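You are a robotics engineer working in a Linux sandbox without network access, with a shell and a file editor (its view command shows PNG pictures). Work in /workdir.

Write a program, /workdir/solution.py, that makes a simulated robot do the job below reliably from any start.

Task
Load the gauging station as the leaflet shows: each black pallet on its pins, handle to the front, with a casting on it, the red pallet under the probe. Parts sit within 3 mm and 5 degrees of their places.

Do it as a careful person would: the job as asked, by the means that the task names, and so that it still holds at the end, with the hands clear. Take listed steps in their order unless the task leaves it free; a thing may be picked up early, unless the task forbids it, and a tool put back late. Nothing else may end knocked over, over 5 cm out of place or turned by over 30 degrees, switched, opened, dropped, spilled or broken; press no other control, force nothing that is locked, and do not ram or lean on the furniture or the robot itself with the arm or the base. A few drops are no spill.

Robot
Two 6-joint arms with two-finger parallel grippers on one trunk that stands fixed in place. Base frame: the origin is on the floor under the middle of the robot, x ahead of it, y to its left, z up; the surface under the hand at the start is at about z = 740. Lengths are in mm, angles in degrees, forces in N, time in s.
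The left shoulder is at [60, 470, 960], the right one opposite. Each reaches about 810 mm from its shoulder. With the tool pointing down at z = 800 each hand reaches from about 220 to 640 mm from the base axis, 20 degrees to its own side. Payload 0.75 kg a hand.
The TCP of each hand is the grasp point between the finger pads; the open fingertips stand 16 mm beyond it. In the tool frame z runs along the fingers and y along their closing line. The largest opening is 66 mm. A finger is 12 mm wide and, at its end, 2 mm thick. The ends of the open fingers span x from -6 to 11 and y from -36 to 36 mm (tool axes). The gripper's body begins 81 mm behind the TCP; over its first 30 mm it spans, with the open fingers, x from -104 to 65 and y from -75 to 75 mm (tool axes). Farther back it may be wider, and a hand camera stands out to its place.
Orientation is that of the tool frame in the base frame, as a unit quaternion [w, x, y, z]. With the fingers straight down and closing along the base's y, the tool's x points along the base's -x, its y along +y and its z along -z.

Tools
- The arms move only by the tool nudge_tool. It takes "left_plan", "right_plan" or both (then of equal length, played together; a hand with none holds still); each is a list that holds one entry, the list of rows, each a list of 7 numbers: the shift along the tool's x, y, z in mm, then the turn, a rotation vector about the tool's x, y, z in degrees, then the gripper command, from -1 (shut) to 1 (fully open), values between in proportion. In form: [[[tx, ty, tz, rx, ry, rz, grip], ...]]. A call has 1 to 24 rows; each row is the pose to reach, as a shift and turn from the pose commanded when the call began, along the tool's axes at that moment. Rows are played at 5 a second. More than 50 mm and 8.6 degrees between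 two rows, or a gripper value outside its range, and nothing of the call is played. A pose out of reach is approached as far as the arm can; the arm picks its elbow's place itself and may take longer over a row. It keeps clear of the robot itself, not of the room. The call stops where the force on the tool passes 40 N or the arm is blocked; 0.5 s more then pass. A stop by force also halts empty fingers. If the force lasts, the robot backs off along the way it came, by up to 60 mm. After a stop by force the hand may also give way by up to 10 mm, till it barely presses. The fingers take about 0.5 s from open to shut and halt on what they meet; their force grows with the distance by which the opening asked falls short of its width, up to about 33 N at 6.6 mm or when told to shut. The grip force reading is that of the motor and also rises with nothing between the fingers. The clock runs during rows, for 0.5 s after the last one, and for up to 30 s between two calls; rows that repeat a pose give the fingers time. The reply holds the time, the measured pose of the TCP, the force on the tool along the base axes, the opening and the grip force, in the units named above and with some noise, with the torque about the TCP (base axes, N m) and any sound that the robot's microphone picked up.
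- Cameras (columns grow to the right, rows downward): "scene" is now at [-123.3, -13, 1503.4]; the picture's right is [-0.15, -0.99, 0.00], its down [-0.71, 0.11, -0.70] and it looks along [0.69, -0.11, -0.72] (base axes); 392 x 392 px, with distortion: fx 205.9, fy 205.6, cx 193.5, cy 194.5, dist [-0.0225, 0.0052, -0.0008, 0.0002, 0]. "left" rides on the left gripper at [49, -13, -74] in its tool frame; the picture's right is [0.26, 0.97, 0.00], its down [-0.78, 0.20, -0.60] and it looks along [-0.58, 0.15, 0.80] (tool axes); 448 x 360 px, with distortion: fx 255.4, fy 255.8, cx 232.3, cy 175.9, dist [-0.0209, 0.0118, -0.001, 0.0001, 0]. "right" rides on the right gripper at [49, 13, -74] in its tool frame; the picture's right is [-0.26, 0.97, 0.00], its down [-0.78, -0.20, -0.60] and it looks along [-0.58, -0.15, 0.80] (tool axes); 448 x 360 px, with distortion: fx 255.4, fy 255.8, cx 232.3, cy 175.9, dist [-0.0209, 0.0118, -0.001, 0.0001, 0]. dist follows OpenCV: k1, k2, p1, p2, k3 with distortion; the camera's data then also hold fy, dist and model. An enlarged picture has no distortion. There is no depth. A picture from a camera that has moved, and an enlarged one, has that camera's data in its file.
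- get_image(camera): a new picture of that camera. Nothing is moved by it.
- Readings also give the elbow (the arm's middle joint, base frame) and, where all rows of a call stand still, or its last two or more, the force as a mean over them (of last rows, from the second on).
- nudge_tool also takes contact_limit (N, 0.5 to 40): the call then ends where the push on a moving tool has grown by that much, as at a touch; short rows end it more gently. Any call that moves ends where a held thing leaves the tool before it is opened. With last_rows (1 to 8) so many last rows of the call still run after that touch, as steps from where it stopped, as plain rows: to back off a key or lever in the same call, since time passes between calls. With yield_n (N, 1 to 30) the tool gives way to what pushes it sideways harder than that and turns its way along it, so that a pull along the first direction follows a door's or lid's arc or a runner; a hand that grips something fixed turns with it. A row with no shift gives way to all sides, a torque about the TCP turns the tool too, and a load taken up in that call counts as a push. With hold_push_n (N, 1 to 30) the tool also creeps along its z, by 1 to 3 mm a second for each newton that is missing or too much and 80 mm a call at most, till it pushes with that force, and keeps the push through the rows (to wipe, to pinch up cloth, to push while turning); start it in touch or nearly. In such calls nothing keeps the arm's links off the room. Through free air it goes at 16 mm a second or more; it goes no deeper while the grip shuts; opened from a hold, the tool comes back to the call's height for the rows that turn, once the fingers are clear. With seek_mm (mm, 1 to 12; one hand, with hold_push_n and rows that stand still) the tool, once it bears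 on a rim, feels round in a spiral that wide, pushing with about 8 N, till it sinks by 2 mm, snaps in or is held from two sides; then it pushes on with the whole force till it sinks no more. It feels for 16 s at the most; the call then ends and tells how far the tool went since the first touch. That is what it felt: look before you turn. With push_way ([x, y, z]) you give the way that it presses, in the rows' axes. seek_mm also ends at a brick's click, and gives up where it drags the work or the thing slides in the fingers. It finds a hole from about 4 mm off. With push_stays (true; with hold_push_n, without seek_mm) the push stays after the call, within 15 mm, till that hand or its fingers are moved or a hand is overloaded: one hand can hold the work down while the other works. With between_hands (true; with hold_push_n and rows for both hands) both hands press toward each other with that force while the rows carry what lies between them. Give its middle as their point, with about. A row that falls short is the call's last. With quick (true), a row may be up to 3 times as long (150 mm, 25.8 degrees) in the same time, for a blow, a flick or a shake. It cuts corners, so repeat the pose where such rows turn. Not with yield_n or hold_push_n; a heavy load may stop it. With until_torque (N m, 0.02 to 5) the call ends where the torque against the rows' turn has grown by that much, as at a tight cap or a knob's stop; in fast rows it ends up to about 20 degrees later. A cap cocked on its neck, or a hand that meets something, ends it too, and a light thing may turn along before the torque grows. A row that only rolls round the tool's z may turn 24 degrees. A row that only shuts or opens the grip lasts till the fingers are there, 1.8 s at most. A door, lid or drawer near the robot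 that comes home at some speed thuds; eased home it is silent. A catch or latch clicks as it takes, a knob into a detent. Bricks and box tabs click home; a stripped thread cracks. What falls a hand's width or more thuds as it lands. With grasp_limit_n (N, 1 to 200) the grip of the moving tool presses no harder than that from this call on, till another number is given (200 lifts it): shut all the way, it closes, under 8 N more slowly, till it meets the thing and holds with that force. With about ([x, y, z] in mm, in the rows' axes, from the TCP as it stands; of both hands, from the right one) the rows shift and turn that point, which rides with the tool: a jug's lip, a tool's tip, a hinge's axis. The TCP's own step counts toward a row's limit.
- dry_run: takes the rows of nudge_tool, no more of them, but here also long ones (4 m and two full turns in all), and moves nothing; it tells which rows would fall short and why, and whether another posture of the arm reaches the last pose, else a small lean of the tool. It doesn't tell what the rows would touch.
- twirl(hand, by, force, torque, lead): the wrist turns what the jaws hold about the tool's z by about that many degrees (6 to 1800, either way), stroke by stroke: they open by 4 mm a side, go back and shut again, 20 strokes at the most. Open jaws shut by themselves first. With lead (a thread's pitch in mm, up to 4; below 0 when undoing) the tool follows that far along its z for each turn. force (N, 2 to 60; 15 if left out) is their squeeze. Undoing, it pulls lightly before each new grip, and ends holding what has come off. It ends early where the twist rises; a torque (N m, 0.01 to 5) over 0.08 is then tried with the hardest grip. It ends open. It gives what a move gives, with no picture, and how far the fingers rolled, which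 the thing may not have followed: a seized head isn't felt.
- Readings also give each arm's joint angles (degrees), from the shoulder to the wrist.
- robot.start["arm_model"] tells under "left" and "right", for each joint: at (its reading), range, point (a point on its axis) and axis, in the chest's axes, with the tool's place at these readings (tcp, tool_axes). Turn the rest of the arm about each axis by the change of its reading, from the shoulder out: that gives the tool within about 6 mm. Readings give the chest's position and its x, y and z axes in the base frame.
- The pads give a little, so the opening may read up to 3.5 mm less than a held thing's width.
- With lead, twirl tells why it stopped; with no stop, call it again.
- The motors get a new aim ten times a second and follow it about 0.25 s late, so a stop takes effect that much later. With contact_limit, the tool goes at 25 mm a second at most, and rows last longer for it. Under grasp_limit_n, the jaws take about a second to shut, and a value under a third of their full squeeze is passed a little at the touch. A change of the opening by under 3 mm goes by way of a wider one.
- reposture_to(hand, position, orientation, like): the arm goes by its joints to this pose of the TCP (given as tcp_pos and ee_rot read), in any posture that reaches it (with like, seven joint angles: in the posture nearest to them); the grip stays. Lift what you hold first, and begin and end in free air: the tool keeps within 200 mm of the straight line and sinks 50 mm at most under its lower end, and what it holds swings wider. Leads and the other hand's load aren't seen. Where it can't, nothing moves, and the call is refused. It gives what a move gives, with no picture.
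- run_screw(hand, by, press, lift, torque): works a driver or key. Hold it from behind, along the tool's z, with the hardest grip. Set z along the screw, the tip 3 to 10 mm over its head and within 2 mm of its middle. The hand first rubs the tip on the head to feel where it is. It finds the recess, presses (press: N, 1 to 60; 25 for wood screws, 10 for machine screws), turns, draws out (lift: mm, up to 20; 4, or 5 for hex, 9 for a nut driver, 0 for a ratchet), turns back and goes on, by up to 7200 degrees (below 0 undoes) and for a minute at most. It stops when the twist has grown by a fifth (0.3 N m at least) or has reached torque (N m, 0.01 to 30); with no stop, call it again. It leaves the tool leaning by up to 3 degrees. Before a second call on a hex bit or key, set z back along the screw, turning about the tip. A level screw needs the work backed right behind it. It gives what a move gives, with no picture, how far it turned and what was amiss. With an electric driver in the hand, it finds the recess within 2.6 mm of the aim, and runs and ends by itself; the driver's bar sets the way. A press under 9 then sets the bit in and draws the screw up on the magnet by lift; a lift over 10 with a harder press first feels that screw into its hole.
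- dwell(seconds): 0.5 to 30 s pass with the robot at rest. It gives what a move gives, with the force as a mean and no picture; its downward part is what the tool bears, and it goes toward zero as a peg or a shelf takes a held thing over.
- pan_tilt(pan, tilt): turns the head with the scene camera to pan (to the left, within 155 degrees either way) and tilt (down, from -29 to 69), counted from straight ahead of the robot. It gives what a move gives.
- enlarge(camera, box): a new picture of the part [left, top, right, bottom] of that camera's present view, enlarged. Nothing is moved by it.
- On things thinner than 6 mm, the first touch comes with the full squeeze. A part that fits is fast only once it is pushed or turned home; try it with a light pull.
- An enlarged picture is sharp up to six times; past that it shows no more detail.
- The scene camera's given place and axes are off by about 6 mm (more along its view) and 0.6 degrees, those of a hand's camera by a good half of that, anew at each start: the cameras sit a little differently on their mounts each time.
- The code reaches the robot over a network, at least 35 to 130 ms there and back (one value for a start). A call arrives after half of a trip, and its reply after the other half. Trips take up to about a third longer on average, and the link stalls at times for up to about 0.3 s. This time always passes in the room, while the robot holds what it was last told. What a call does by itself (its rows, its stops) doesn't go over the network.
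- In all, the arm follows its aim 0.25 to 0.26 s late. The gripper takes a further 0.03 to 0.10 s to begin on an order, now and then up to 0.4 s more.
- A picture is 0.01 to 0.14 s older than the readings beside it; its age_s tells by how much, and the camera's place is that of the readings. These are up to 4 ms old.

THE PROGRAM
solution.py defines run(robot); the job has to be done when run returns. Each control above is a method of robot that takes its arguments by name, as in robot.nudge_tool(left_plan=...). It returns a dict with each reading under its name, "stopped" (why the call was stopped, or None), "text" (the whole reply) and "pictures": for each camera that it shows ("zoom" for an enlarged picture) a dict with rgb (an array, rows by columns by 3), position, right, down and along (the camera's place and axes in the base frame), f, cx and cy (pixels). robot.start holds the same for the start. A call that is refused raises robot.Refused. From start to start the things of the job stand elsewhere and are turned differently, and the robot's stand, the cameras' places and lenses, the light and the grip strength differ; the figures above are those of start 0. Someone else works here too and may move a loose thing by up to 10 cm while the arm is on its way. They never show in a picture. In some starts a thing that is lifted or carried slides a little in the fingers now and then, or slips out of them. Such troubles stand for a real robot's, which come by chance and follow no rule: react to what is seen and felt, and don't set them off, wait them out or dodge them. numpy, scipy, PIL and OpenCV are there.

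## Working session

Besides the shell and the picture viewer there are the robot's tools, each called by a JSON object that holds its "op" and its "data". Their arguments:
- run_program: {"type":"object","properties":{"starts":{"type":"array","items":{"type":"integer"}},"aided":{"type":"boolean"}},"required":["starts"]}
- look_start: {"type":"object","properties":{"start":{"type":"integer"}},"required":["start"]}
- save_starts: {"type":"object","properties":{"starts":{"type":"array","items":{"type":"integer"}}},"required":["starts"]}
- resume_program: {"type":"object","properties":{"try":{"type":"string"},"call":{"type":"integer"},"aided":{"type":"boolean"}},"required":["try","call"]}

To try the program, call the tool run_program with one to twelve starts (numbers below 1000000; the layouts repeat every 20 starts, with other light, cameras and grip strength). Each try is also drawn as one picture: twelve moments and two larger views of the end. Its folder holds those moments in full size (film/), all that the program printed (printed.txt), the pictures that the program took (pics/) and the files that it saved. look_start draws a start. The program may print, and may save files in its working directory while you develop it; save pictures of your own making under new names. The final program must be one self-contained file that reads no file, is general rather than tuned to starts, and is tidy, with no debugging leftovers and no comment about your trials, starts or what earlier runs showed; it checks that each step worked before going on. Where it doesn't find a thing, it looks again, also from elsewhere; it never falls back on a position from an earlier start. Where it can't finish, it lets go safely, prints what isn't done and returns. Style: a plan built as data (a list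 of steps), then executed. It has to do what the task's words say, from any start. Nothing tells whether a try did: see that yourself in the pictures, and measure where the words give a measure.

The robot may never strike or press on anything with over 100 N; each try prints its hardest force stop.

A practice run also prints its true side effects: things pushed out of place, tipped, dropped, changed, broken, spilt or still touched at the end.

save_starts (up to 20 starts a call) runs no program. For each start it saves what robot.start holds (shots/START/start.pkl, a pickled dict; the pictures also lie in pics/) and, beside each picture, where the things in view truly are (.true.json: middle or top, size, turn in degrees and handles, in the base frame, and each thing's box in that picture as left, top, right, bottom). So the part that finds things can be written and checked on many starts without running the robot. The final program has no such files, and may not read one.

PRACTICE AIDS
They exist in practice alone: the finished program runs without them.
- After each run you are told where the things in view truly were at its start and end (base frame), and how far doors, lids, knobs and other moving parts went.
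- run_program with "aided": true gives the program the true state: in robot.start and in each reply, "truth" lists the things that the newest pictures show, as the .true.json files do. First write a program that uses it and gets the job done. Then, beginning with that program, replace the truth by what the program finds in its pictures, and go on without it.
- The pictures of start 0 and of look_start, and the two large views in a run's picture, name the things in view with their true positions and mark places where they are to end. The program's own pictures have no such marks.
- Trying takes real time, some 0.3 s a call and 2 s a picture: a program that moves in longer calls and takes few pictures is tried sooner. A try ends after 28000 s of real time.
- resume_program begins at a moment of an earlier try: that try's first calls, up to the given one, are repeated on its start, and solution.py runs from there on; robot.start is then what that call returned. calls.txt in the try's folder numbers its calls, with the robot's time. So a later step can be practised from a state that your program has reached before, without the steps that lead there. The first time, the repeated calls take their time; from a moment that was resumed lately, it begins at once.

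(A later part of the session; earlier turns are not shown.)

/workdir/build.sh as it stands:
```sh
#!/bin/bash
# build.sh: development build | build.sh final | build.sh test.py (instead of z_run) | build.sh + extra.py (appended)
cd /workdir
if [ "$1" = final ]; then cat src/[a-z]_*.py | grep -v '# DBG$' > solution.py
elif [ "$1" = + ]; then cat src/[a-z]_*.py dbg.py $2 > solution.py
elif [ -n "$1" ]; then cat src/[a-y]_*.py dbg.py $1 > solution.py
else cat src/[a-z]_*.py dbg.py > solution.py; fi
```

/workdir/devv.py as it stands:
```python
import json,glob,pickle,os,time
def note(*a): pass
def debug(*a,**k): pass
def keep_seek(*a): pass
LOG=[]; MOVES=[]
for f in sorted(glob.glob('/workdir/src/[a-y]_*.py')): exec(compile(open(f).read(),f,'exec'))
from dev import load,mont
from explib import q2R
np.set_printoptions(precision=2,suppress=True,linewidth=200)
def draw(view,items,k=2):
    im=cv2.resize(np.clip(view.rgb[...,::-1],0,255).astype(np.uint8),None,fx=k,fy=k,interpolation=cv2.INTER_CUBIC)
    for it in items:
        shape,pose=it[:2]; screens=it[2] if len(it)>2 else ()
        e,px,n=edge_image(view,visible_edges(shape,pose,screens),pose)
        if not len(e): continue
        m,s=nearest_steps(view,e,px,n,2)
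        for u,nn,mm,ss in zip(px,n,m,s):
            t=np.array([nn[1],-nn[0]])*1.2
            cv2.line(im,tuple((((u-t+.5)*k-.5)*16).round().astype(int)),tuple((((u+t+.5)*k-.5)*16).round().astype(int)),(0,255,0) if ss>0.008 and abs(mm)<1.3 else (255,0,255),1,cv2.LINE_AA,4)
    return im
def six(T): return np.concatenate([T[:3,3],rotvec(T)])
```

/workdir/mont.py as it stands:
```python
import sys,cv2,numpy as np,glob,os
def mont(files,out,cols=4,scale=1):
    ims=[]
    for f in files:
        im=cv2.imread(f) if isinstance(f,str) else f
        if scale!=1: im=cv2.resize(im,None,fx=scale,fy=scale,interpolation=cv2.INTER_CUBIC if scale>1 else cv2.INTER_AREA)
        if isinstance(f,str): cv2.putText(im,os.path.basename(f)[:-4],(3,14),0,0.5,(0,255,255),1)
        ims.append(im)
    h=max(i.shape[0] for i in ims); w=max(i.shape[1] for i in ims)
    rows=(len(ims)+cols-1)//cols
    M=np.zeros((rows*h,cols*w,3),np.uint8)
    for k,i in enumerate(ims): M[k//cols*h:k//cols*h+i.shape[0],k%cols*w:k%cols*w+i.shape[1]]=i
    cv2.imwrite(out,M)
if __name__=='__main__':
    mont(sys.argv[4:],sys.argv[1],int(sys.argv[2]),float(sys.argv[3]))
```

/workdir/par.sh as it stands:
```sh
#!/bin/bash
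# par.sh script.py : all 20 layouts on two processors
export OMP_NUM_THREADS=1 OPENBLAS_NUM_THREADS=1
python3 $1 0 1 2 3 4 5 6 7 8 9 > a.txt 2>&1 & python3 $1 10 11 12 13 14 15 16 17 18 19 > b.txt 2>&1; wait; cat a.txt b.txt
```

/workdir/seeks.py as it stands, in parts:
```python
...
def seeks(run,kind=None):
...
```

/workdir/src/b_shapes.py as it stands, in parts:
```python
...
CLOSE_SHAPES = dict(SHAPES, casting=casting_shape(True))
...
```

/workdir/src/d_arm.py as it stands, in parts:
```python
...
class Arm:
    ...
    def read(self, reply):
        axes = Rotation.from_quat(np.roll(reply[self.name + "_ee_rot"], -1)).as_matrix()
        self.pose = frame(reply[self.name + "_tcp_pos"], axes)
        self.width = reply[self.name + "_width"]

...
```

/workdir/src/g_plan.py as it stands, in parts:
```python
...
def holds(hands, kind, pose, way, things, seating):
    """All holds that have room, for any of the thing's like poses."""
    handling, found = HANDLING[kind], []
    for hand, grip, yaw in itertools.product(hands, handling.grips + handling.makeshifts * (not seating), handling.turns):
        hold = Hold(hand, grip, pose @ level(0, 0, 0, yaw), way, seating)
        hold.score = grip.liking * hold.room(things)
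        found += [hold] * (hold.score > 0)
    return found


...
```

```bash
cd /workdir && python3 - <<'E'
p='src/g_plan.py'; s=open(p).read()
s=s.replace("""        found += [hold] * (hold.score > 0)
""","""        if hold.score > 0:
            found.append(hold)
""")
open(p,'w').write(s)
E
time ./par.sh g7.py
```

```text
0 41s b r-69/0:1.00/1.00 e414/42/141 | b l-69/0:1.00>[339 106] | b r-69/30:0.59/0.88 e347/54/145 | b l-69/20:0.92>[519 256] | b l-69/-30:0.88/0.81 e349/66/142 | c r1/10:0.95/0.77 e342/33/99 | c r-2/30:0.85/0.49 e345/43/69 | c l7/-30:0.51/0.40 e290/67/122 | r r0/0:0.90>[ 490 -464] | r r-73/17L:0.70/0.09 e379/35/105
1 55s b r-69/20:0.92>[ 272 -499] | b r-69/10:0.96/0.96 e341/33/128 | b l-69/-30:0.88/0.78 e347/54/145 | b l-69/0:1.00/0.94 e347/54/143 | c r3/0:0.76/0.89 e342/33/109 | c r4/-10:0.63/0.69 e285/43/120 | c l4/-10:0.30/0.48 e342/33/106 | r r-73/17L:0.70/0.09 e379/35/105
2 53s b r-69/0:1.00/1.00 e414/42/141 | b l-69/-40:0.44/0.46 e349/66/143 | b l-73/17L:0.70/0.61 e347/54/145 | c r3/0:0.97/0.89 e342/33/109 | c r-1/20:0.90/0.68 e342/33/62 | c l-1/20:0.50/0.40 e348/54/128 | r r-0/-10:0.80>[ 533 -476] | r r-73/17L:0.70/0.09 e379/35/105
3 55s b r-69/10:0.79/0.60 e344/43/144 | b l-69/-20:0.92/0.92 e347/54/141 | b l-69/0:1.00/1.00 e341/33/129 | c l7/-30:0.45/0.61 e348/54/104 | c l3/0:0.87/0.89 e282/34/116 | c l3/0:0.89/0.89 e282/34/112 | r r-72/20L:0.47/0.04 e331/33/117
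4 86s b r-69/0:0.74/1.00 e341/33/128 | b l-69/-30:0.88/0.86 e347/54/145 | b l-69/0:1.00/1.00 e347/54/143 | c r3/0:0.74/0.89 e342/33/109 | c r4/-10:0.77/0.53 e285/43/120 | c r1/10:0.75>[ 331 -430] | c r-2/30:0.59/0.52 e348/54/132 | r r-69/0:1.00>[ 541 -549] | r r-73/17L:0.70/0.09 e379/35/105
5 65s b r-69/0:0.88/0.63 e344/43/145 | b l-69/0:1.00/1.00 e347/54/137 | b l-69/-10:0.96/0.96 e347/54/142 | c r8/-40:0.26/0.57 e288/55/115 | c l1/10:0.91/0.77 e342/33/108 | c l3/0:0.98/0.89 e282/34/112 | r r-73/-10L:0.62/0.04 e400/33/124
6 48s b r-69/0:1.00>[ 344 -312] | b r-73/10L:0.67/0.42 e347/54/129 | b l-69/-20:0.92/0.92 e347/54/138 | b l-69/0:1.00/1.00 e414/42/140 | c r-4/40:0.56/0.31 e290/67/122 | c l-2/30:0.62/0.61 e348/54/56 | c l1/10:0.78/0.77 e342/33/99 | r r-73/17L:0.70/0.09 e400/33/122
7 48s b r-69/0:0.52/1.00 e414/42/141 | b l-69/-20:0.92/0.92 e347/54/145 | b l-69/0:1.00/1.00 e347/54/138 | c r3/0:0.88/0.89 e345/43/112 | c r1/10:0.82/0.66 e345/43/122 | c l1/10:0.80/0.77 e282/34/110 | r r-69/0:1.00>[ 481 -458] | r r-73/17L:0.70/0.09 e389/34/126
8 45s b r-73/17L:0.61/0.50 e414/42/141 | b l-69/-30:0.88/0.83 e349/66/141 | b l-69/-20:0.92/0.92 e347/54/137 | c r8/-40:0.67/0.50 e348/54/86 | c l8/-40:0.24/0.35 e288/55/123 | c l6/-20:0.77/0.68 e342/33/74 | r r-73/17L:0.70/0.09 e389/34/126
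9 60s b r-69/0:0.76/1.00 e344/43/145 | b l-69/-10:0.96/0.96 e347/54/142 | b l-69/0:1.00/1.00 e347/54/137 | c r4/-10:0.60/0.77 e342/33/106 | c r-1/20:0.67/0.43 e348/54/134 | c l3/0:0.98/0.89 e282/34/112 | r r-73/-10L:0.61/0.04 e389/34/126
10 38s b r-69/0:1.00>[ 415 -270] | b r-73/20L:0.64/0.45 e347/54/132 | b l-69/-30:0.88/0.60 e347/54/137 | b l-69/0:0.45/0.66 e414/42/140 | c r-4/40:0.32/0.10 e348/54/124 | c l-4/40:0.58/0.30 e348/54/74 | c l-1/20:0.77/0.64 e342/33/62 | r r0/0:0.88>[ 535 -360] | r r-73/17L:0.70/0.09 e400/33/122
11 50s b r-69/0:1.00>[ 299 -272] | b r-69/20:0.92/0.91 e344/43/144 | b l-69/-10:0.96/0.96 e347/54/142 | b l-69/0:1.00/1.00 e414/42/148 | c l1/10:0.51/0.66 e345/43/122 | c l3/0:0.94/0.89 e282/34/116 | c l3/0:0.98/0.89 e282/34/112 | r r-73/17L:0.61/0.09 e331/33/117
12 81s b r-69/10:0.96>[ 276 -423] | b r-69/10:0.96/0.96 e341/33/128 | b l-69/-10:0.96/0.96 e347/54/142 | b l-69/0:1.00/1.00 e414/42/140 | c r1/10:0.63/0.66 e345/43/121 | c r1/10:0.86>[ 306 -363] | c r-2/30:0.55/0.52 e348/54/132 | c l1/10:0.42/0.77 e342/33/108 | r r-73/17L:0.70/0.09 e389/34/126
13 56s b r-69/0:0.64/1.00 e344/43/144 | b l-69/-10:0.96/0.96 e347/54/140 | b l-69/0:1.00/1.00 e414/42/140 | c r1/10:0.95/0.77 e282/34/110 | c l1/10:0.59/0.44 e282/34/110 | c l3/0:0.98/0.89 e282/34/112 | r r-69/0:1.00>[ 480 -425] | r r-73/17L:0.70/0.09 e389/34/126
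14 46s b r-69/0:1.00/0.82 e414/42/141 | b l-69/10:0.96>[552 242] | b l-69/-40:0.84/0.52 e349/66/145 | b l-69/-20:0.92/0.92 e347/54/138 | c r-2/30:0.77/0.61 e342/33/64 | c r-2/30:0.85/0.27 e290/67/123 | c l-1/20:0.58/0.46 e348/54/122 | r r-73/17L:0.56/0.09 e389/34/126
15 45s b r-69/0:1.00>[ 348 -124] | b l-72/-20L:0.54/0.64 e349/66/110 | b l-69/-10:0.93/0.96 e347/54/137 | b l-69/0:1.00/1.00 e341/33/129 | c l7/-30:0.81/0.28 e348/54/124 | c l-1/20:0.90/0.68 e342/33/61 | c l4/-10:0.95/0.77 e342/33/101 | r r0/10:0.86>[ 498 -364] | r r-73/17L:0.70/0.09 e400/33/122
16 81s b r-69/0:0.80/1.00 e341/33/128 | b l-69/-20:0.92/0.92 e347/54/147 | b l-69/0:1.00/1.00 e414/42/140 | c r3/0:0.94/0.89 e342/33/116 | c r3/0:0.98>[ 421 -406] | c r-1/20:0.90/0.54 e348/54/86 | c l1/10:0.70/0.77 e342/33/107 | r r-73/17L:0.62/0.09 e389/34/126
17 53s b r-69/0:1.00>[ 391 -413] | b r-73/20L:0.64/0.36 e347/54/132 | b l-69/-30:0.88/0.57 e347/54/137 | b l-73/10L:0.64/0.67 e414/42/140 | c r-4/40:0.67/0.10 e348/54/124 | c l-2/30:0.22/0.07 e348/54/113 | c l-1/20:0.77/0.61 e342/33/62 | r r-73/17L:0.50/0.09 e400/33/122
18 54s b r-69/0:0.65/1.00 e341/33/128 | b l-72/-10L:0.56/0.56 e347/54/145 | b l-69/-10:0.96/0.96 e347/54/142 | c r-1/20:0.83/0.68 e342/33/62 | c r-2/30:0.85/0.46 e348/54/82 | c l-1/20:0.73/0.68 e342/33/61 | r r-69/0:1.00>[ 410 -477] | r r-73/17L:0.70/0.09 e389/34/126
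19 45s b r-73/17L:0.70/0.58 e344/43/126 | b l-69/-30:0.88/0.83 e349/66/142 | b l-69/0:0.55/1.00 e414/42/140 | c r-4/40:0.80/0.54 e348/54/78 | c l8/-40:0.36/0.44 e348/54/104 | c l-1/20:0.90/0.68 e342/33/61 | r r-73/17L:0.57/0.09 e389/34/126
real	9m17.337s
user	17m44.574s
sys	0m0.932s
```

```bash
cd /workdir && ./build.sh && python3 -c "import ast;ast.parse(open('solution.py').read())"
```

```text
(no output)
```

{"op": "run_program", "data": {"starts": [104,109,112]}}

```text
start 104: the program crashed; ended at 18 s after 17 calls; force stops 0; side effects: none; picture: runs/047_start104/film.png
truly, at the start (base frame, mm): small pallet middle [273.0, 176.0, 757.0], turned 177.0 degrees; small casting middle [255.0, -106.0, 754.0], turned -66.0 degrees; small pallet middle [402.0, 198.0, 757.0], turned 175.0 degrees; small casting middle [263.0, -201.0, 754.0], turned -49.0 degrees; small pallet middle [321.0, -493.0, 757.0], turned -6.0 degrees; small casting middle [279.0, -295.0, 754.0], turned -32.0 degrees; small master pallet middle [521.0, -512.0, 759.0], turned -127.0 degrees; casting tray middle [263.0, -201.0, 747.0], turned -83.0 degrees
truly, at the end (base frame, mm): small pallet middle [273.0, 176.0, 757.0], turned 177.0 degrees; small casting middle [255.0, -106.0, 754.0], turned -66.0 degrees; small pallet middle [402.0, 198.0, 757.0], turned 175.0 degrees; small casting middle [263.0, -201.0, 754.0], turned -49.0 degrees; small pallet middle [321.0, -493.0, 757.0], turned -6.0 degrees; small casting middle [279.0, -295.0, 754.0], turned -32.0 degrees; small master pallet middle [521.0, -512.0, 759.0], turned -127.0 degrees
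Traceback (most recent call last):
  File "solution.py", line 1802, in run
    try: return _run(_Counting(robot))
                ~~~~^^^^^^^^^^^^^^^^^^
  File "solution.py", line 1739, in run
    cell.survey()
    ~~~~~~~~~~~^^
  File "solution.py", line 1469, in survey
    note('things', ' '.join(t.kind[0] + '*' * (t in layout.seated.values()) + '?' * (t in layout.loose() and is_askew(t)) for t in layout.things))  # DBG
                   ~~~~~~~~^^^^^^^^^^^^^^^^^^^^^^^^^^^^^^^^^^^^^^^^^^^^^^^^^^^^^^^^^^^^^^^^^^^^^^^^^^^^^^^^^^^^^^^^^^^^^^^^^^^^^^^^^^^^^^^^^^^^^^
  File "solution.py", line 1469, in <genexpr>
    note('things', ' '.join(t.kind[0] + '*' * (t in layout.seated.values()) + '?' * (t in layout.loose() and is_askew(t)) for t in layout.things))  # DBG
                                                                              ~~~~^~~~~~~~~~~~~~~~~~~~~~~~~~~~~~~~~~~~~~~
TypeError: can't multiply sequence by non-int of type 'numpy.bool'

start 109: the program crashed; ended at 18 s after 17 calls; force stops 0; side effects: none; picture: runs/047_start109/film.png
truly, at the start (base frame, mm): small pallet middle [259.0, 307.0, 757.0], turned 178.0 degrees; small casting middle [274.0, 12.0, 754.0], turned -69.0 degrees; small pallet middle [473.0, 335.0, 757.0], turned 180.0 degrees; small casting middle [294.0, -73.0, 754.0], turned -9.0 degrees; small pallet middle [294.0, -344.0, 757.0], turned 29.0 degrees; small casting middle [287.0, -177.0, 754.0], turned -35.0 degrees; small master pallet middle [521.0, -386.0, 759.0], turned -96.0 degrees; casting tray middle [276.0, -83.0, 747.0], turned -86.0 degrees
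truly, at the end (base frame, mm): small pallet middle [259.0, 307.0, 757.0], turned 178.0 degrees; small casting middle [274.0, 12.0, 754.0], turned -69.0 degrees; small pallet middle [473.0, 335.0, 757.0], turned 180.0 degrees; small casting middle [294.0, -73.0, 754.0], turned -9.0 degrees; small pallet middle [294.0, -344.0, 757.0], turned 29.0 degrees; small casting middle [287.0, -177.0, 754.0], turned -35.0 degrees; small master pallet middle [521.0, -386.0, 759.0], turned -96.0 degrees
Traceback (most recent call last):
  File "solution.py", line 1802, in run
    try: return _run(_Counting(robot))
                ~~~~^^^^^^^^^^^^^^^^^^
  File "solution.py", line 1739, in run
    cell.survey()
    ~~~~~~~~~~~^^
  File "solution.py", line 1469, in survey
    note('things', ' '.join(t.kind[0] + '*' * (t in layout.seated.values()) + '?' * (t in layout.loose() and is_askew(t)) for t in layout.things))  # DBG
                   ~~~~~~~~^^^^^^^^^^^^^^^^^^^^^^^^^^^^^^^^^^^^^^^^^^^^^^^^^^^^^^^^^^^^^^^^^^^^^^^^^^^^^^^^^^^^^^^^^^^^^^^^^^^^^^^^^^^^^^^^^^^^^^
  File "solution.py", line 1469, in <genexpr>
    note('things', ' '.join(t.kind[0] + '*' * (t in layout.seated.values()) + '?' * (t in layout.loose() and is_askew(t)) for t in layout.things))  # DBG
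                                                                              ~~~~^~~~~~~~~~~~~~~~~~~~~~~~~~~~~~~~~~~~~~~
TypeError: can't multiply sequence by non-int of type 'numpy.bool'

start 112: the program crashed; ended at 16 s after 17 calls; force stops 0; side effects: none; picture: runs/047_start112/film.png
truly, at the start (base frame, mm): small pallet middle [278.0, 259.0, 757.0], turned -173.0 degrees; small casting middle [308.0, -25.0, 754.0], turned -71.0 degrees; small pallet middle [440.0, 308.0, 757.0], turned -17.0 degrees; small casting middle [281.0, -132.0, 754.0], turned -64.0 degrees; small pallet middle [247.0, -407.0, 757.0], turned 0.0 degrees; small casting middle [271.0, -227.0, 754.0], turned -47.0 degrees; small master pallet middle [452.0, -388.0, 759.0], turned 50.0 degrees; casting tray middle [281.0, -132.0, 747.0], turned -98.0 degrees
truly, at the end (base frame, mm): small pallet middle [278.0, 259.0, 757.0], turned -173.0 degrees; small casting middle [308.0, -25.0, 754.0], turned -71.0 degrees; small pallet middle [440.0, 308.0, 757.0], turned -17.0 degrees; small casting middle [281.0, -132.0, 754.0], turned -64.0 degrees; small pallet middle [247.0, -407.0, 757.0], turned 0.0 degrees; small casting middle [271.0, -227.0, 754.0], turned -47.0 degrees; small master pallet middle [452.0, -388.0, 759.0], turned 50.0 degrees
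Traceback (most recent call last):
  File "solution.py", line 1802, in run
    try: return _run(_Counting(robot))
                ~~~~^^^^^^^^^^^^^^^^^^
  File "solution.py", line 1739, in run
    cell.survey()
    ~~~~~~~~~~~^^
  File "solution.py", line 1469, in survey
    note('things', ' '.join(t.kind[0] + '*' * (t in layout.seated.values()) + '?' * (t in layout.loose() and is_askew(t)) for t in layout.things))  # DBG
                   ~~~~~~~~^^^^^^^^^^^^^^^^^^^^^^^^^^^^^^^^^^^^^^^^^^^^^^^^^^^^^^^^^^^^^^^^^^^^^^^^^^^^^^^^^^^^^^^^^^^^^^^^^^^^^^^^^^^^^^^^^^^^^^
  File "solution.py", line 1469, in <genexpr>
    note('things', ' '.join(t.kind[0] + '*' * (t in layout.seated.values()) + '?' * (t in layout.loose() and is_askew(t)) for t in layout.things))  # DBG
                                                                              ~~~~^~~~~~~~~~~~~~~~~~~~~~~~~~~~~~~~~~~~~~~
TypeError: can't multiply sequence by non-int of type 'numpy.bool'
```

```bash
cd /workdir && sed -i "s/'?' \* (t in layout.loose() and is_askew(t))/'?' * bool(t in layout.loose() and is_askew(t))/" src/h_cell.py && ./build.sh
```

```text
(no output)
```

{"op": "run_program", "data": {"starts": [104,109,112]}}

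```text
start 104: the program ran to its end; ended at 3290 s after 1249 calls; force stops 0; side effects: none; picture: runs/048_start104/film.png
truly, at the start (base frame, mm): small pallet middle [273.0, 176.0, 757.0], turned 177.0 degrees; small casting middle [255.0, -106.0, 754.0], turned -66.0 degrees; small pallet middle [402.0, 198.0, 757.0], turned 175.0 degrees; small casting middle [263.0, -201.0, 754.0], turned -49.0 degrees; small pallet middle [321.0, -493.0, 757.0], turned -6.0 degrees; small casting middle [279.0, -295.0, 754.0], turned -32.0 degrees; small master pallet middle [521.0, -512.0, 759.0], turned -127.0 degrees; casting tray middle [263.0, -201.0, 747.0], turned -83.0 degrees
truly, at the end (base frame, mm): small pallet middle [436.0, -65.0, 819.0], turned -90.0 degrees; small casting middle [461.0, 35.0, 834.0], turned -90.0 degrees; small pallet middle [436.0, 35.0, 819.0], turned -90.0 degrees; small casting middle [461.0, -65.0, 834.0], turned 149.0 degrees; small pallet middle [436.0, -165.0, 819.0], turned -90.0 degrees; small casting middle [460.0, -165.0, 834.0], turned -30.0 degrees; small master pallet middle [460.0, -334.0, 779.0], turned 0.0 degrees
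For the black pallet in the right nest: the black pallet doesn't sit right.
For the black pallet in the right nest: the black pallet doesn't sit right.
For the black pallet in the right nest: the left hand doesn't see the black pallet.
For the black pallet in the right nest: the black pallet doesn't sit right.
For the black pallet in the right nest: the black pallet doesn't sit right.
For the black pallet in the right nest: the left hand doesn't see the black pallet.
For the black pallet in the right nest: the black pallet doesn't go in.
For the black pallet in the right nest: the left hand doesn't see the black pallet.
For the black pallet in the right nest: the left hand doesn't see the black pallet.
For the black pallet in the right nest: the left hand doesn't see the black pallet.
For the black pallet in the right nest: the black pallet doesn't sit right.
For the black pallet in the right nest: the left hand doesn't see the black pallet.
the left hand doesn't see the station
For the black pallet in the right nest: the black pallet doesn't go in.
For the casting in the middle nest: the left hand doesn't see the casting.
The station is loaded.

start 109: the program ran to its end; ended at 736 s after 304 calls; force stops 0; side effects: none; picture: runs/048_start109/film.png
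truly, at the start (base frame, mm): small pallet middle [259.0, 307.0, 757.0], turned 178.0 degrees; small casting middle [274.0, 12.0, 754.0], turned -69.0 degrees; small pallet middle [473.0, 335.0, 757.0], turned 180.0 degrees; small casting middle [294.0, -73.0, 754.0], turned -9.0 degrees; small pallet middle [294.0, -344.0, 757.0], turned 29.0 degrees; small casting middle [287.0, -177.0, 754.0], turned -35.0 degrees; small master pallet middle [521.0, -386.0, 759.0], turned -96.0 degrees; casting tray middle [276.0, -83.0, 747.0], turned -86.0 degrees
truly, at the end (base frame, mm): small pallet middle [436.0, 35.0, 819.0], turned -90.0 degrees; small casting middle [460.0, 135.0, 834.0], turned -90.0 degrees; small pallet middle [436.0, 135.0, 819.0], turned -90.0 degrees; small casting middle [461.0, 36.0, 834.0], turned 30.0 degrees; small pallet middle [436.0, -65.0, 819.0], turned -90.0 degrees; small casting middle [460.0, -65.0, 834.0], turned -30.0 degrees; small master pallet middle [460.0, -234.0, 779.0], turned 0.0 degrees
The station is loaded.

start 112: the program ran to its end; ended at 842 s after 358 calls; force stops 0; side effects: none; picture: runs/048_start112/film.png
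truly, at the start (base frame, mm): small pallet middle [278.0, 259.0, 757.0], turned -173.0 degrees; small casting middle [308.0, -25.0, 754.0], turned -71.0 degrees; small pallet middle [440.0, 308.0, 757.0], turned -17.0 degrees; small casting middle [281.0, -132.0, 754.0], turned -64.0 degrees; small pallet middle [247.0, -407.0, 757.0], turned 0.0 degrees; small casting middle [271.0, -227.0, 754.0], turned -47.0 degrees; small master pallet middle [452.0, -388.0, 759.0], turned 50.0 degrees; casting tray middle [281.0, -132.0, 747.0], turned -98.0 degrees
truly, at the end (base frame, mm): small pallet middle [436.0, 35.0, 819.0], turned -90.0 degrees; small casting middle [460.0, 135.0, 834.0], turned -90.0 degrees; small pallet middle [436.0, 135.0, 819.0], turned -89.0 degrees; small casting middle [460.0, 35.0, 834.0], turned 151.0 degrees; small pallet middle [436.0, -65.0, 819.0], turned -90.0 degrees; small casting middle [460.0, -66.0, 834.0], turned -150.0 degrees; small master pallet middle [460.0, -234.0, 779.0], turned 0.0 degrees
The station is loaded.
```

```bash
cd /workdir && grep -v "^check\|   find" runs/048_start104/dbg.txt | head -150
```

```text
left calibrate 1.0 [ 1.28  4.79  4.16  0.18  0.08 -0.16]
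right calibrate 1.0 [-2.71  0.29 -2.77  0.04 -0.08 -0.  ]
   found leaflet [605.98  37.59 740.     0.     0.   -11.21] 1.0 98 raw z 745.0 tilt 0.0
   found tray [ 263.01 -185.19  740.      0.      0.      7.43] 0.88 35 raw z 737.0 tilt 0.0
   found red [ 537.66 -506.34  740.      0.      0.    -36.26] 0.94 149 raw z 734.0 tilt 0.0
   found black [271.12 168.46 740.    -0.    -0.   -92.56] 0.96 174 raw z 744.0 tilt 1.0
   found black [398.88 190.68 740.    -0.    -0.   -94.72] 0.95 174 raw z 743.0 tilt 1.0
   found black [ 322.94 -450.78  740.      0.      0.     84.49] 0.94 174 raw z 735.0 tilt 0.0
   found casting [254.58 -90.79 744.     0.     0.    24.59] 1.0 132 raw z 742.0 tilt 1.0
   found casting [ 262.82 -185.36  744.      0.      0.    -18.37] 1.0 132 raw z 740.0 tilt 1.0
   found casting [ 278.77 -278.72  744.      0.      0.     -1.52] 1.0 132 raw z 739.0 tilt 0.0
1 survey 
things s l t r b b b c c c
===== black pallet in the right nest 50 call 17
move black right 0.76 raw 0.72 grip z [ 0.  0. -1.] at -69.0 seat from [ 322.94 -450.78  740.      0.      0.     84.49]
2 right sights black 0.94/119
   corr right q [-10.7  -1.9 136.7  -0.1  45.2  -5.3] shift [-1.83 18.29  0.57] twist [-0.31 -1.36  2.6 ]
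3 right sights black 0.96/90
   corr right q [-14.7   9.2 136.9  -0.2  35.4  -6.6] shift [-1.68 18.07  0.77] twist [-0.45 -1.26  2.53]
   at grip [-0.07 -0.93  1.36 -0.25 -0.08  0.13]
   width 57.7
4 left sights station 0.89/183
   corr left q [ -28.    38.1   82.7  -81.    57.2 -122.4] shift [24.5  30.89 21.66] twist [-5.31  2.13  5.09]
5 left black 0.78/127
   off [-0.53 -1.98 -2.71  1.37  0.82 -0.02]
6 left sights station 0.88/299
   corr left q [ -28.    38.    82.6  -80.9   57.2 -122.4] shift [23.99 31.21 21.34] twist [-5.38  2.05  5.24]
7 left black 0.73/121
   off [ 0.48  2.02  1.29 -0.12  0.23 -0.05]
8 left black 0.69/113
   off [-0.62  1.37 -1.97 -0.14  0.17  0.21]
   LOAD [ 0.93 -0.59 43.29 -0.05  0.02 -0.09] shift [-1.64 18.66 -1.18] twist [ 0.68 -0.06  2.66]
9 left black 0.71/110
   off [-0.65 -1.03 -0.37  0.11  0.19 -0.49]
   LOAD [-0.55 -1.05 10.93 -0.02  0.29 -0.66] shift [-2.19 18.16 -1.32] twist [0.79 0.13 2.17]
10 left black 0.63/105
   off [ 1.82  4.27  2.14 -1.02 -0.8   1.69]
   LOAD [ 1.79  3.37  5.87 -0.87 -0.83  1.11] shift [-0.69 20.91 -0.09] twist [-0.24 -0.64  3.86]
11 left black 0.66/90
   off [-1.58 -5.24 -2.57  0.09  0.74 -1.84]
   LOAD [-0.69 -2.73 -1.52  0.51  0.28 -1.45] shift [-1.86 17.84 -1.8 ] twist [-0.13  0.11  2.03]
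12 left black 0.68/113
   off [ 0.42  1.17  0.87  0.25 -0.4   0.46]
   LOAD [ 0.42  0.88 10.54  0.36 -0.36  0.39] shift [-1.63 18.32 -1.42] twist [ 0.11 -0.29  2.49]
13 left black 0.60/102
   off [ 3.86 10.16  5.06  0.3  -1.22  2.35]
   LOAD [ 5.19  9.9   9.43  0.41 -1.51  2.1 ] shift [ 1.73 25.47  2.17] twist [ 0.38 -1.52  4.85]
14 left black 0.70/101
   off [ -4.41 -11.08  -5.87  -0.22   1.63  -2.63]
   LOAD [-4.02 -9.32  6.24 -0.16  1.41 -2.39] shift [-1.73 17.64 -1.76] twist [0.19 0.11 2.22]
15 left black 0.68/113
   off [ 0.8   0.92  0.86  0.01 -0.39  0.5 ]
   LOAD [ 1.73  1.85 12.17  0.12 -0.52  0.46] shift [-1.11 17.95 -1.37] twist [ 0.19 -0.27  2.72]
16 left black 0.70/112
   off [-0.54 -0.29  0.19  0.03  0.14 -0.17]
   LOAD [ 0.49 -0.66 11.35 -0.1   0.02 -0.2 ] shift [-1.58 17.85 -1.01] twist [ 0.23 -0.14  2.55]
17 left black 0.63/92
   off [-0.1  -0.64 -0.79 -0.26  0.1  -0.26]
   LOAD [-0.36 -2.24 -1.13 -0.44  0.2  -0.54] shift [-1.64 17.66 -1.67] twist [-0.03 -0.04  2.29]
18 left black 0.70/115
   off [ 0.33  0.86  0.49  0.14 -0.18  0.25]
   LOAD [ 1.19  1.71 11.76  0.27 -0.21  0.28] shift [-1.39 18.14 -1.4 ] twist [ 0.11 -0.21  2.54]
19 left black 0.70/115
   off [ 0.11 -0.18  0.31  0.18 -0.03 -0.07]
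   LOAD [-1.4  -0.37 10.38 -0.13  0.32  0.05] shift [-1.29 17.95 -1.13] twist [ 0.28 -0.24  2.47]
20 left black 0.68/102
   off [-0.28 -0.1  -0.95 -0.1   0.21 -0.04]
   LOAD [ 0.06 -2.   -1.18 -0.3   0.12 -0.48] shift [-1.46 17.95 -1.83] twist [ 0.19 -0.03  2.43]
21 left black 0.65/96
   off [-0.19 -0.63 -0.54  0.39  0.08 -0.04]
   FINAL [-0.14 -2.64 -1.72  0.09  0.2  -0.53]
TROUBLE the black pallet doesn't sit right
22 survey 
things s l t r b b b? c c c
===== black pallet in the right nest 194 call 75
move black right 1.1 raw 1.0 grip z [ 0.  0. -1.] at -69.0 seat from [ 459.38 -151.25  800.28    0.09    0.2    -0.21]
23 right sights black 0.79/112
   corr right q [ 42.4  22.5  87.7  -0.   69.8 -47.6] shift [-1.76 14.47 -0.21] twist [ 1.16 -0.63  2.57]
24 right sights black 0.84/97
   corr right q [ 42.8  27.3  90.2  -0.2  63.6 -44.4] shift [-1.71 14.44 -0.84] twist [ 1.39 -0.72  2.49]
   at grip [-0.31  0.37  1.35  0.09 -0.01 -0.05]
   width 57.8
25 left sights station 0.92/173
   corr left q [ -27.9   37.    82.6  -81.1   57.4 -122.2] shift [24.62 31.1  21.81] twist [-5.34  2.25  4.96]
26 left black 0.72/117
   off [-1.08 -2.36 -1.98  0.    0.09  0.6 ]
27 left sights station 0.90/273
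   corr left q [ -27.9   37.    82.5  -81.1   57.4 -122.2] shift [23.88 31.33 21.57] twist [-5.41  2.12  5.14]
28 left black 0.73/119
   off [ 0.52  1.99  1.34  0.01 -0.05 -0.42]
29 left black 0.73/120
   off [ 0.65  1.58  0.14 -0.05 -0.07  0.19]
   LOAD [ 0.55  0.74 42.93 -0.02 -0.18  0.27] shift [-1.67 15.23 -1.39] twist [ 1.36 -0.74  2.86]
30 left black 0.70/115
   off [-0.05 -0.28 -0.14  0.31 -0.14 -0.04]
   LOAD [ 0.11 -0.02 11.3   0.13 -0.16  0.07] shift [-1.79 14.83 -1.69] twist [ 1.66 -0.89  2.82]
31 left black 0.67/95
   off [-0.63 -1.25 -0.52 -0.25  0.26 -0.45]
   LOAD [-0.63 -2.15 -1.11 -0.29  0.25 -0.62] shift [-2.25 14.26 -1.92] twist [ 1.42 -0.64  2.37]
32 left black 0.67/111
   off [ 0.56  0.91  0.25  0.15 -0.22  0.37]
   LOAD [ 0.89  0.88 11.13  0.11 -0.38  0.31] shift [-1.83 14.65 -1.92] twist [ 1.56 -0.86  2.74]
33 left black 0.64/107
   off [ 0.83  3.68  2.23 -0.86 -0.74  1.5 ]
   LOAD [ 1.81  3.08  6.15 -0.91 -0.94  0.92] shift [-1.45 16.97 -0.63] twist [ 0.69 -1.55  4.25]
34 left black 0.69/94
   off [-1.6  -4.9  -2.27 -0.03  0.87 -1.89]
   LOAD [-0.47 -2.54 -1.22  0.1   0.53 -1.36] shift [-2.4  14.35 -1.87] twist [ 0.67 -0.69  2.36]
35 left black 0.70/116
   off [ 0.73  1.24  0.96  0.25 -0.42  0.38]
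   LOAD [ 1.02  0.36 11.14  0.34 -0.22  0.15] shift [-1.91 14.99 -1.41] twist [ 0.91 -1.12  2.74]
36 left black 0.65/109
   off [ 1.03  4.02  1.56 -0.79 -0.43  1.5 ]
   LOAD [ 2.02  3.5   6.42 -0.6  -0.81  1.  ] shift [-1.17 17.62 -0.39] twist [ 0.12 -1.52  4.25]
37 left black 0.71/99
   off [-1.17 -5.31 -2.21 -0.21  0.7  -1.85]
   LOAD [-0.49 -2.56 -1.3   0.16  0.25 -1.31] shift [-1.78 14.64 -1.79] twist [-0.09 -0.81  2.4 ]
38 left black 0.69/114
   off [ 0.72  0.97  0.51  0.28 -0.41  0.45]
   LOAD [ 1.49  0.86 12.    0.44 -0.49  0.35] shift [-1.3  14.91 -1.77] twist [ 0.19 -1.23  2.85]
39 left black 0.72/120
   off [ 0.01 -0.2  -0.2   0.05  0.13  0.1 ]
   LOAD [-0.72 -0.63 10.47 -0.25  0.19  0.12] shift [-1.22 14.56 -1.81] twist [ 0.24 -1.1   2.95]
40 left black 0.62/104
   off [ 0.42  2.32  0.84 -0.95 -0.21  0.78]
   LOAD [ 1.31  0.93  4.48 -0.95 -0.42  0.41] shift [-0.95 16.46 -1.27] twist [-0.71 -1.28  3.74]
41 left black 0.70/96
   off [-0.92 -2.92 -1.39  0.02  0.62 -1.26]
   LOAD [-0.59 -2.38 -1.2   0.14  0.31 -1.32] shift [-1.44 15.04 -1.92] twist [-0.67 -0.66  2.48]
42 left black 0.72/119
   off [ 0.22  0.58  0.71  0.27 -0.41  0.36]
   LOAD [ 0.46  1.81 13.    0.32 -0.34  0.41] shift [-1.46 15.04 -1.7 ] twist [-0.41 -1.08  2.83]
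43 left black 0.70/110
   off [-0.5  -0.52 -0.64 -0.11  0.33 -0.32]
   LOAD [-0.1  -0.63 12.28 -0.02  0.06 -0.39] shift [-1.75 14.96 -1.95] twist [-0.51 -0.75  2.52]
44 left black 0.72/105
   off [-0.49 -0.08 -0.14  0.18  0.06  0.02]
   LOAD [-0.4  -1.99 -1.55 -0.01  0.28 -0.54] shift [-2.21 14.76 -2.  ] twist [-0.33 -0.69  2.54]
45 left black 0.69/109
   off [-0.12 -0.3  -0.12  0.06 -0.01  0.15]
   FINAL [-0.52 -2.29 -1.67  0.06  0.27 -0.39]
TROUBLE the black pallet doesn't sit right
46 survey 
things s l t r b b b? c c c
===== black pallet in the right nest 314 call 138
move black right 1.1 raw 1.0 grip z [ 0.  0. -1.] at -69.0 seat from [ 459.   -150.91  800.33    0.06    0.27   -0.07]
47 right sights black 0.92/110
   corr right q [ 41.9  21.7  88.9   0.3  69.6 131.6] shift [-1.13 17.18 -0.35] twist [-0.01 -0.06  2.36]
48 right sights black 0.88/80
   corr right q [ 42.   25.8  93.2   0.3  61.5 134.2] shift [-1.4  16.67 -0.52] twist [-0.04 -0.3   2.5 ]
```

```bash
cd /workdir/runs/048_start104 && python3 ../../mont.py ../../view/m.png 2 1 d004.jpg d006.jpg d009.jpg d021.jpg
```

```text
(no output)
```

View /workdir/view/m.png

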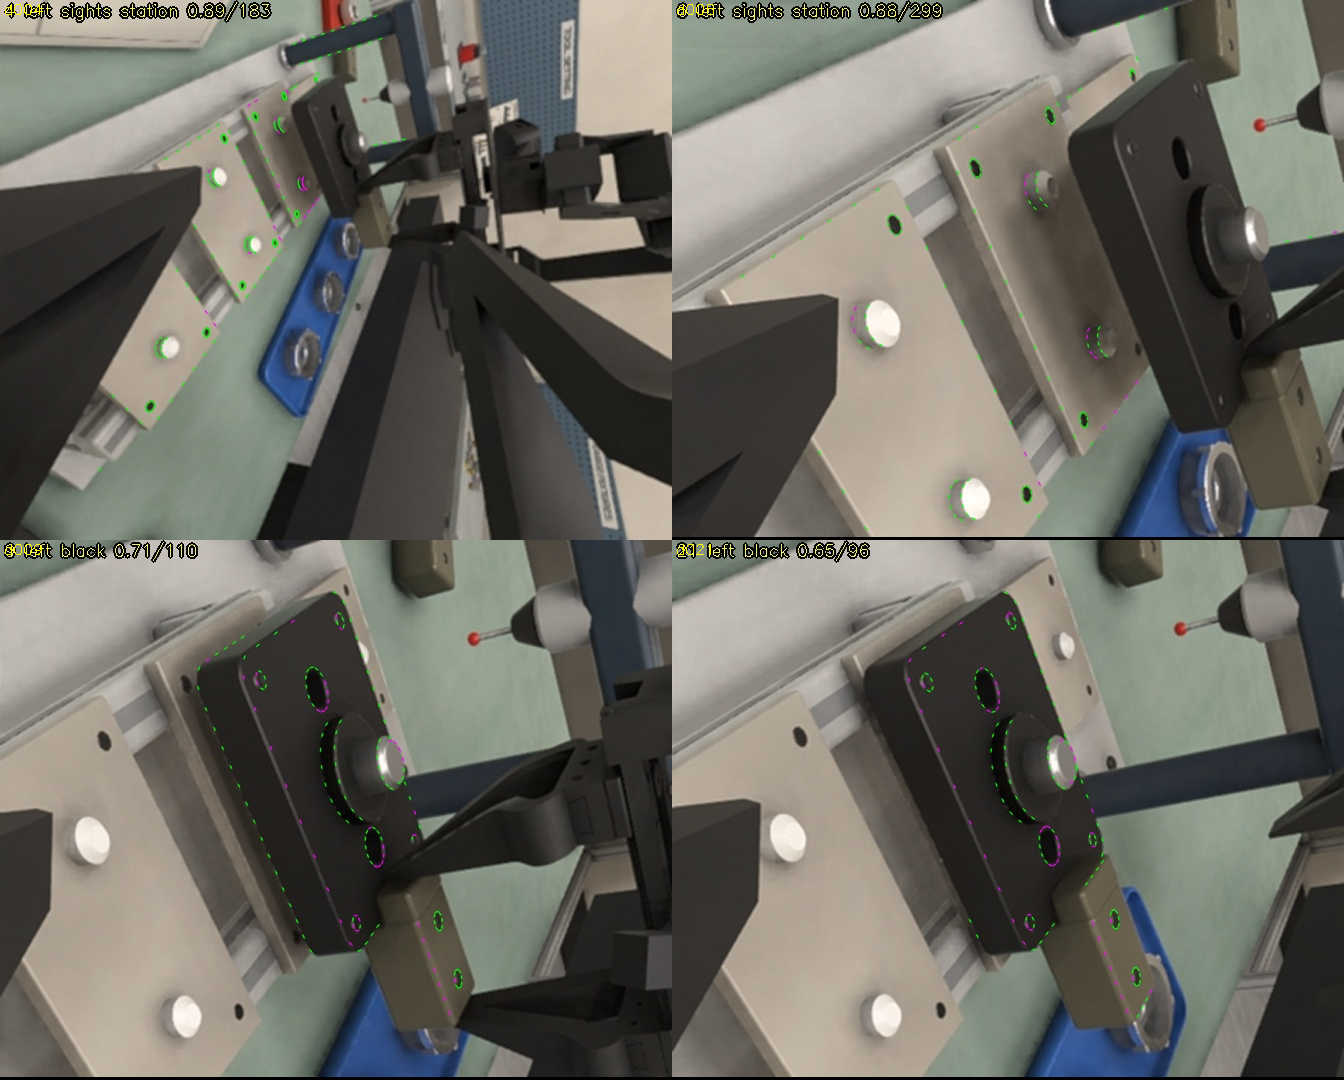

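```bash
cd /workdir && cat seeks.py devv.py; grep -h "FINAL\|TROUBLE\|RETRY\|=====\|LOST" runs/048_start109/dbg.txt runs/048_start112/dbg.txt; grep "FINAL\|TROUBLE\|RETRY\|LOST" runs/048_start104/dbg.txt; tail -1 runs/048_start*/dbg.txt
```

```text
from devv import *
def seeks(run,kind=None):
    SK,SH=pickle.load(open(f'{run}/seeks.pkl','rb'))
    shapes={k:Shape(solids=v) for k,v in SH.items()}
    js={f:json.load(open(f)) for f in sorted(glob.glob(f'{run}/pics/*.json')) if 'true' not in f}
    out=[]
    for s in SK:
        if kind and s['kind']!=kind: continue
        vs=[]
        for pos,f,c in s['views']:
            m=[k for k,j in js.items() if abs(j['f']-f[0])<1e-3 and norm(np.array(j['position'])-pos)<1e-3 and abs(j['cx']-c[0])<1e-3]
            if m: vs.append(View(load(m[0][:-5]+'.png')))
        if len(vs)==len(s['views']):
            s=dict(s,views=vs,screens=[(shapes[i],p,m) for i,p,m in s['screens']],run=run); out.append(s)
    return out
import json,glob,pickle,os,time
def note(*a): pass
def debug(*a,**k): pass
def keep_seek(*a): pass
LOG=[]; MOVES=[]
for f in sorted(glob.glob('/workdir/src/[a-y]_*.py')): exec(compile(open(f).read(),f,'exec'))
from dev import load,mont
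from explib import q2R
np.set_printoptions(precision=2,suppress=True,linewidth=200)
def draw(view,items,k=2):
    im=cv2.resize(np.clip(view.rgb[...,::-1],0,255).astype(np.uint8),None,fx=k,fy=k,interpolation=cv2.INTER_CUBIC)
    for it in items:
        shape,pose=it[:2]; screens=it[2] if len(it)>2 else ()
        e,px,n=edge_image(view,visible_edges(shape,pose,screens),pose)
        if not len(e): continue
        m,s=nearest_steps(view,e,px,n,2)
        for u,nn,mm,ss in zip(px,n,m,s):
            t=np.array([nn[1],-nn[0]])*1.2
            cv2.line(im,tuple((((u-t+.5)*k-.5)*16).round().astype(int)),tuple((((u+t+.5)*k-.5)*16).round().astype(int)),(0,255,0) if ss>0.008 and abs(mm)<1.3 else (255,0,255),1,cv2.LINE_AA,4)
    return im
def six(T): return np.concatenate([T[:3,3],rotvec(T)])
===== black pallet in the right nest 50 call 17
   FINAL [ 0.3  -0.81 -0.54  0.13  0.03  0.07]
===== black pallet in the middle nest 145 call 55
   FINAL [ 0.38  0.    0.31 -0.13 -0.11 -0.19]
===== black pallet in the left nest 216 call 94
   FINAL [ 0.69 -0.4   1.02  0.01 -0.08 -0.08]
===== casting in the right nest 278 call 132
   FINAL [-0.   -0.2  -0.23 -0.2   0.03 -0.38]
===== casting in the middle nest 357 call 174
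   FINAL [ 0.96  0.03  1.36  0.26 -0.26 -0.09]
===== casting in the left nest 433 call 216
   FINAL [-0.42 -0.7   0.56 -0.04 -0.15  0.27]
===== red pallet under the probe 519 call 261
   FINAL [-0.09 -1.1  -0.96  0.14  0.17 -0.11]
===== black pallet in the right nest 50 call 17
===== black pallet in the right nest 96 call 40
   FINAL [ 0.5  -0.31  0.16 -0.13  0.03  0.29]
===== black pallet in the middle nest 199 call 83
   FINAL [ 0.25 -0.09  0.54  0.09 -0.3   0.09]
===== black pallet in the left nest 269 call 121
   FINAL [ 0.04 -0.23  0.38 -0.35 -0.02  0.42]
===== casting in the right nest 323 call 159
   FINAL [ 2.02  0.33  2.76  0.1  -0.24 -0.06]
===== casting in the middle nest 399 call 200
===== casting in the middle nest 441 call 226
   FINAL [ 1.54  0.46  1.35  0.08 -0.24  0.7 ]
===== casting in the left nest 528 call 266
   FINAL [ 0.42  0.25  0.45 -0.15 -0.13  0.16]
===== red pallet under the probe 604 call 308
   FINAL [ 0.74 -0.48 -0.55  0.14  0.07 -0.11]
   FINAL [-0.14 -2.64 -1.72  0.09  0.2  -0.53]
TROUBLE the black pallet doesn't sit right
   FINAL [-0.52 -2.29 -1.67  0.06  0.27 -0.39]
TROUBLE the black pallet doesn't sit right
TROUBLE the left hand doesn't see the black pallet
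   FINAL [-0.33 -2.32 -1.56  0.05  0.31 -0.63]
TROUBLE the black pallet doesn't sit right
   FINAL [-0.67 -2.11 -1.55  0.06  0.22 -0.34]
TROUBLE the black pallet doesn't sit right
TROUBLE the left hand doesn't see the black pallet
TROUBLE the black pallet doesn't go in
TROUBLE the left hand doesn't see the black pallet
TROUBLE the left hand doesn't see the black pallet
TROUBLE the left hand doesn't see the black pallet
   FINAL [-0.76 -2.45 -1.93  0.04  0.16 -0.66]
TROUBLE the black pallet doesn't sit right
TROUBLE the left hand doesn't see the black pallet
RETRY the left hand doesn't see the station
TROUBLE the black pallet doesn't go in
   FINAL [-0.03  0.4  -0.13  0.45 -0.07  0.1 ]
   FINAL [ 0.33 -0.42 -0.01  0.66 -0.56 -0.2 ]
   FINAL [-0.16  0.19 -0.13 -0.27 -0.11  0.47]
   FINAL [ 1.07 -0.12  0.93  0.02 -0.16  0.66]
TROUBLE the left hand doesn't see the casting
   FINAL [ 0.02  0.54  0.48 -0.01  0.04 -0.79]
   FINAL [ 0.45  0.16  1.34 -0.25 -0.13  0.03]
   FINAL [-0.1  -0.69 -0.38  0.23  0.01  0.18]tail: option used in invalid context -- 1
```

```bash
cd /workdir && cat ba.py; ls runs | tail -30; du -sh runs; df -h /workdir | tail -1
```

```text
from devv import *
S=pickle.load(open('runs/020_start0/sh.pkl','rb'))
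def mk(groups,base):
    sh=Shape.__new__(Shape); sh.__dict__.update(base.__dict__)
    sh.edges=np.vstack([np.column_stack([g,np.full(len(g),i)]) for i,g in enumerate(groups.values())]); return sh
def start(i,kind,W,slack=(30,30,30,8,8,8)):
    v=View(S[i][1]); e=inv(v.pose)@W
    scr=[]
    g=[frame(e[:3,3]*k,e[:3,:3]@turn((0,0,y))) for k in(.95,1,1.05) for y in(-5,0,5)]
    st=search(v,SHAPES[kind],g,scr,70,2.5)[:3]
    f=max((fit([v],SHAPES[kind],p,scr,slack=slack,reaches=(10,8,5,3,2,2)) for _,p in st),key=lambda f:f.share*f.count)
    return v,f.pose
def adjust(groups,base,VP,anch,iters=7,sig=1.5):
    sh=mk(groups,base); e0=sh.edges.copy(); G=len(groups); off=np.zeros((G,2)); poses=[p for v,p in VP]; n=len(VP)
    prior=np.full((G,2),sig)
    for k,(a,b) in anch.items(): prior[list(groups).index(k)]=(a,b)
    for it in range(iters):
        reach=[6,5,4,3,2.5,2,2,2,2][it]; H=np.zeros((6*n+2*G,)*2); g=np.zeros(len(H)); st=[]
        gi=e0[:,13].astype(int); hor=e0[:,6:9]*[1,1,0]
        sh.edges=e0.copy(); sh.edges[:,:3]+=hor*off[gi,:1]; sh.edges[:,2]+=off[gi,1]
        for j,(v,_) in enumerate(VP):
            P=poses[j]; e,px,nn=edge_image(v,visible_edges(sh,P,[]),P); m,s=nearest_steps(v,e,px,nn,reach)
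            pts=apply(P,e[:,:3]); push=nn*v.f/pts[:,2:]; push=np.column_stack([push,-(push*pts[:,:2]).sum(1)/pts[:,2]])@P[:3,:3]
            J=np.zeros((len(e),len(H))); J[:,6*j:6*j+6]=np.hstack([push,np.radians(np.cross(e[:,:3],push))]); k=e[:,13].astype(int)
            J[np.arange(len(e)),6*n+2*k]=(push*e[:,6:9]*[1,1,0]).sum(1); J[np.arange(len(e)),6*n+2*k+1]=push[:,2]
            w=np.clip((s-.005)/.03,0,1)/(1+(m/(reach*.5))**2)**2/.5**2
            H+=J.T@(J*w[:,None]); g+=J.T@(w*m); st.append(np.column_stack([k,m,s]))
        H[np.arange(6*n),np.arange(6*n)]+=1/400; d=np.arange(6*n,len(H)); H[d,d]+=1/prior.ravel()**2; g[d]-=off.ravel()/prior.ravel()**2
        x=np.linalg.solve(H,g); off+=x[6*n:].reshape(G,2); poses=[P@frame(x[6*j:6*j+3],turn(x[6*j+3:6*j+6])) for j,P in enumerate(poses)]
    st=np.vstack(st); sd=np.sqrt(np.diag(inv(H))[6*n:]).reshape(G,2)
    for i,k in enumerate(groups):
        r=st[st[:,0]==i]
        if len(r): ok=(r[:,2]>.008)&(abs(r[:,1])<1.3); print(f'{k:12s} dr {off[i,0]:5.2f} dz {off[i,1]:5.2f} sd {sd[i]} n {len(r):4d} found {ok.mean():.2f} rms {np.sqrt(np.mean(r[ok,1]**2)):.2f} str {np.median(r[:,2]):.3f}')
    return sh,poses
def show(sh,VP,poses,idx,cols=3,k=1.3,name='view/m.png'):
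    ims=[draw(VP[i][0],[(sh,poses[i])],k) for i in idx]; h=max(i.shape[0] for i in ims); w=max(i.shape[1] for i in ims)
    ims=[cv2.copyMakeBorder(i,0,h-i.shape[0],0,w-i.shape[1],0) for i in ims]
    cv2.imwrite(name,np.vstack([np.hstack(ims[i:i+cols]) for i in range(0,len(ims),cols)]))
037_start20
037_start26
037_start33
038_start21
038_start22
038_start23
038_start24
038_start25
038_start27
039_start22
040_start22
041_start22
042_start22
043_start22
044_start21
044_start22
044_start42
045_start21
046_start101
046_start104
046_start105
046_start109
046_start112
046_start113
047_start104
047_start109
047_start112
048_start104
048_start109
048_start112
1.3G	runs
/dev/vda        252G  2.7G   79G   4% /
```

```bash
cd /workdir && cat > h1.py <<'E'
from seeks import *
S={s['n']:s for s in seeks('runs/048_start104')}
s=S[21]; v=s['views'][0]; print(v.size,v.f)
a=draw(v,[(CLOSE_SHAPES['black'],s['pose'],s['screens'])],4)
g=((np.clip(a,0,255)/255.)**0.6*255).astype(np.uint8)
cv2.imwrite('view/m.png',g[100:1400,450:1400])
E
python3 h1.py
```

```text
[448 358] [680.2 680.2]
```

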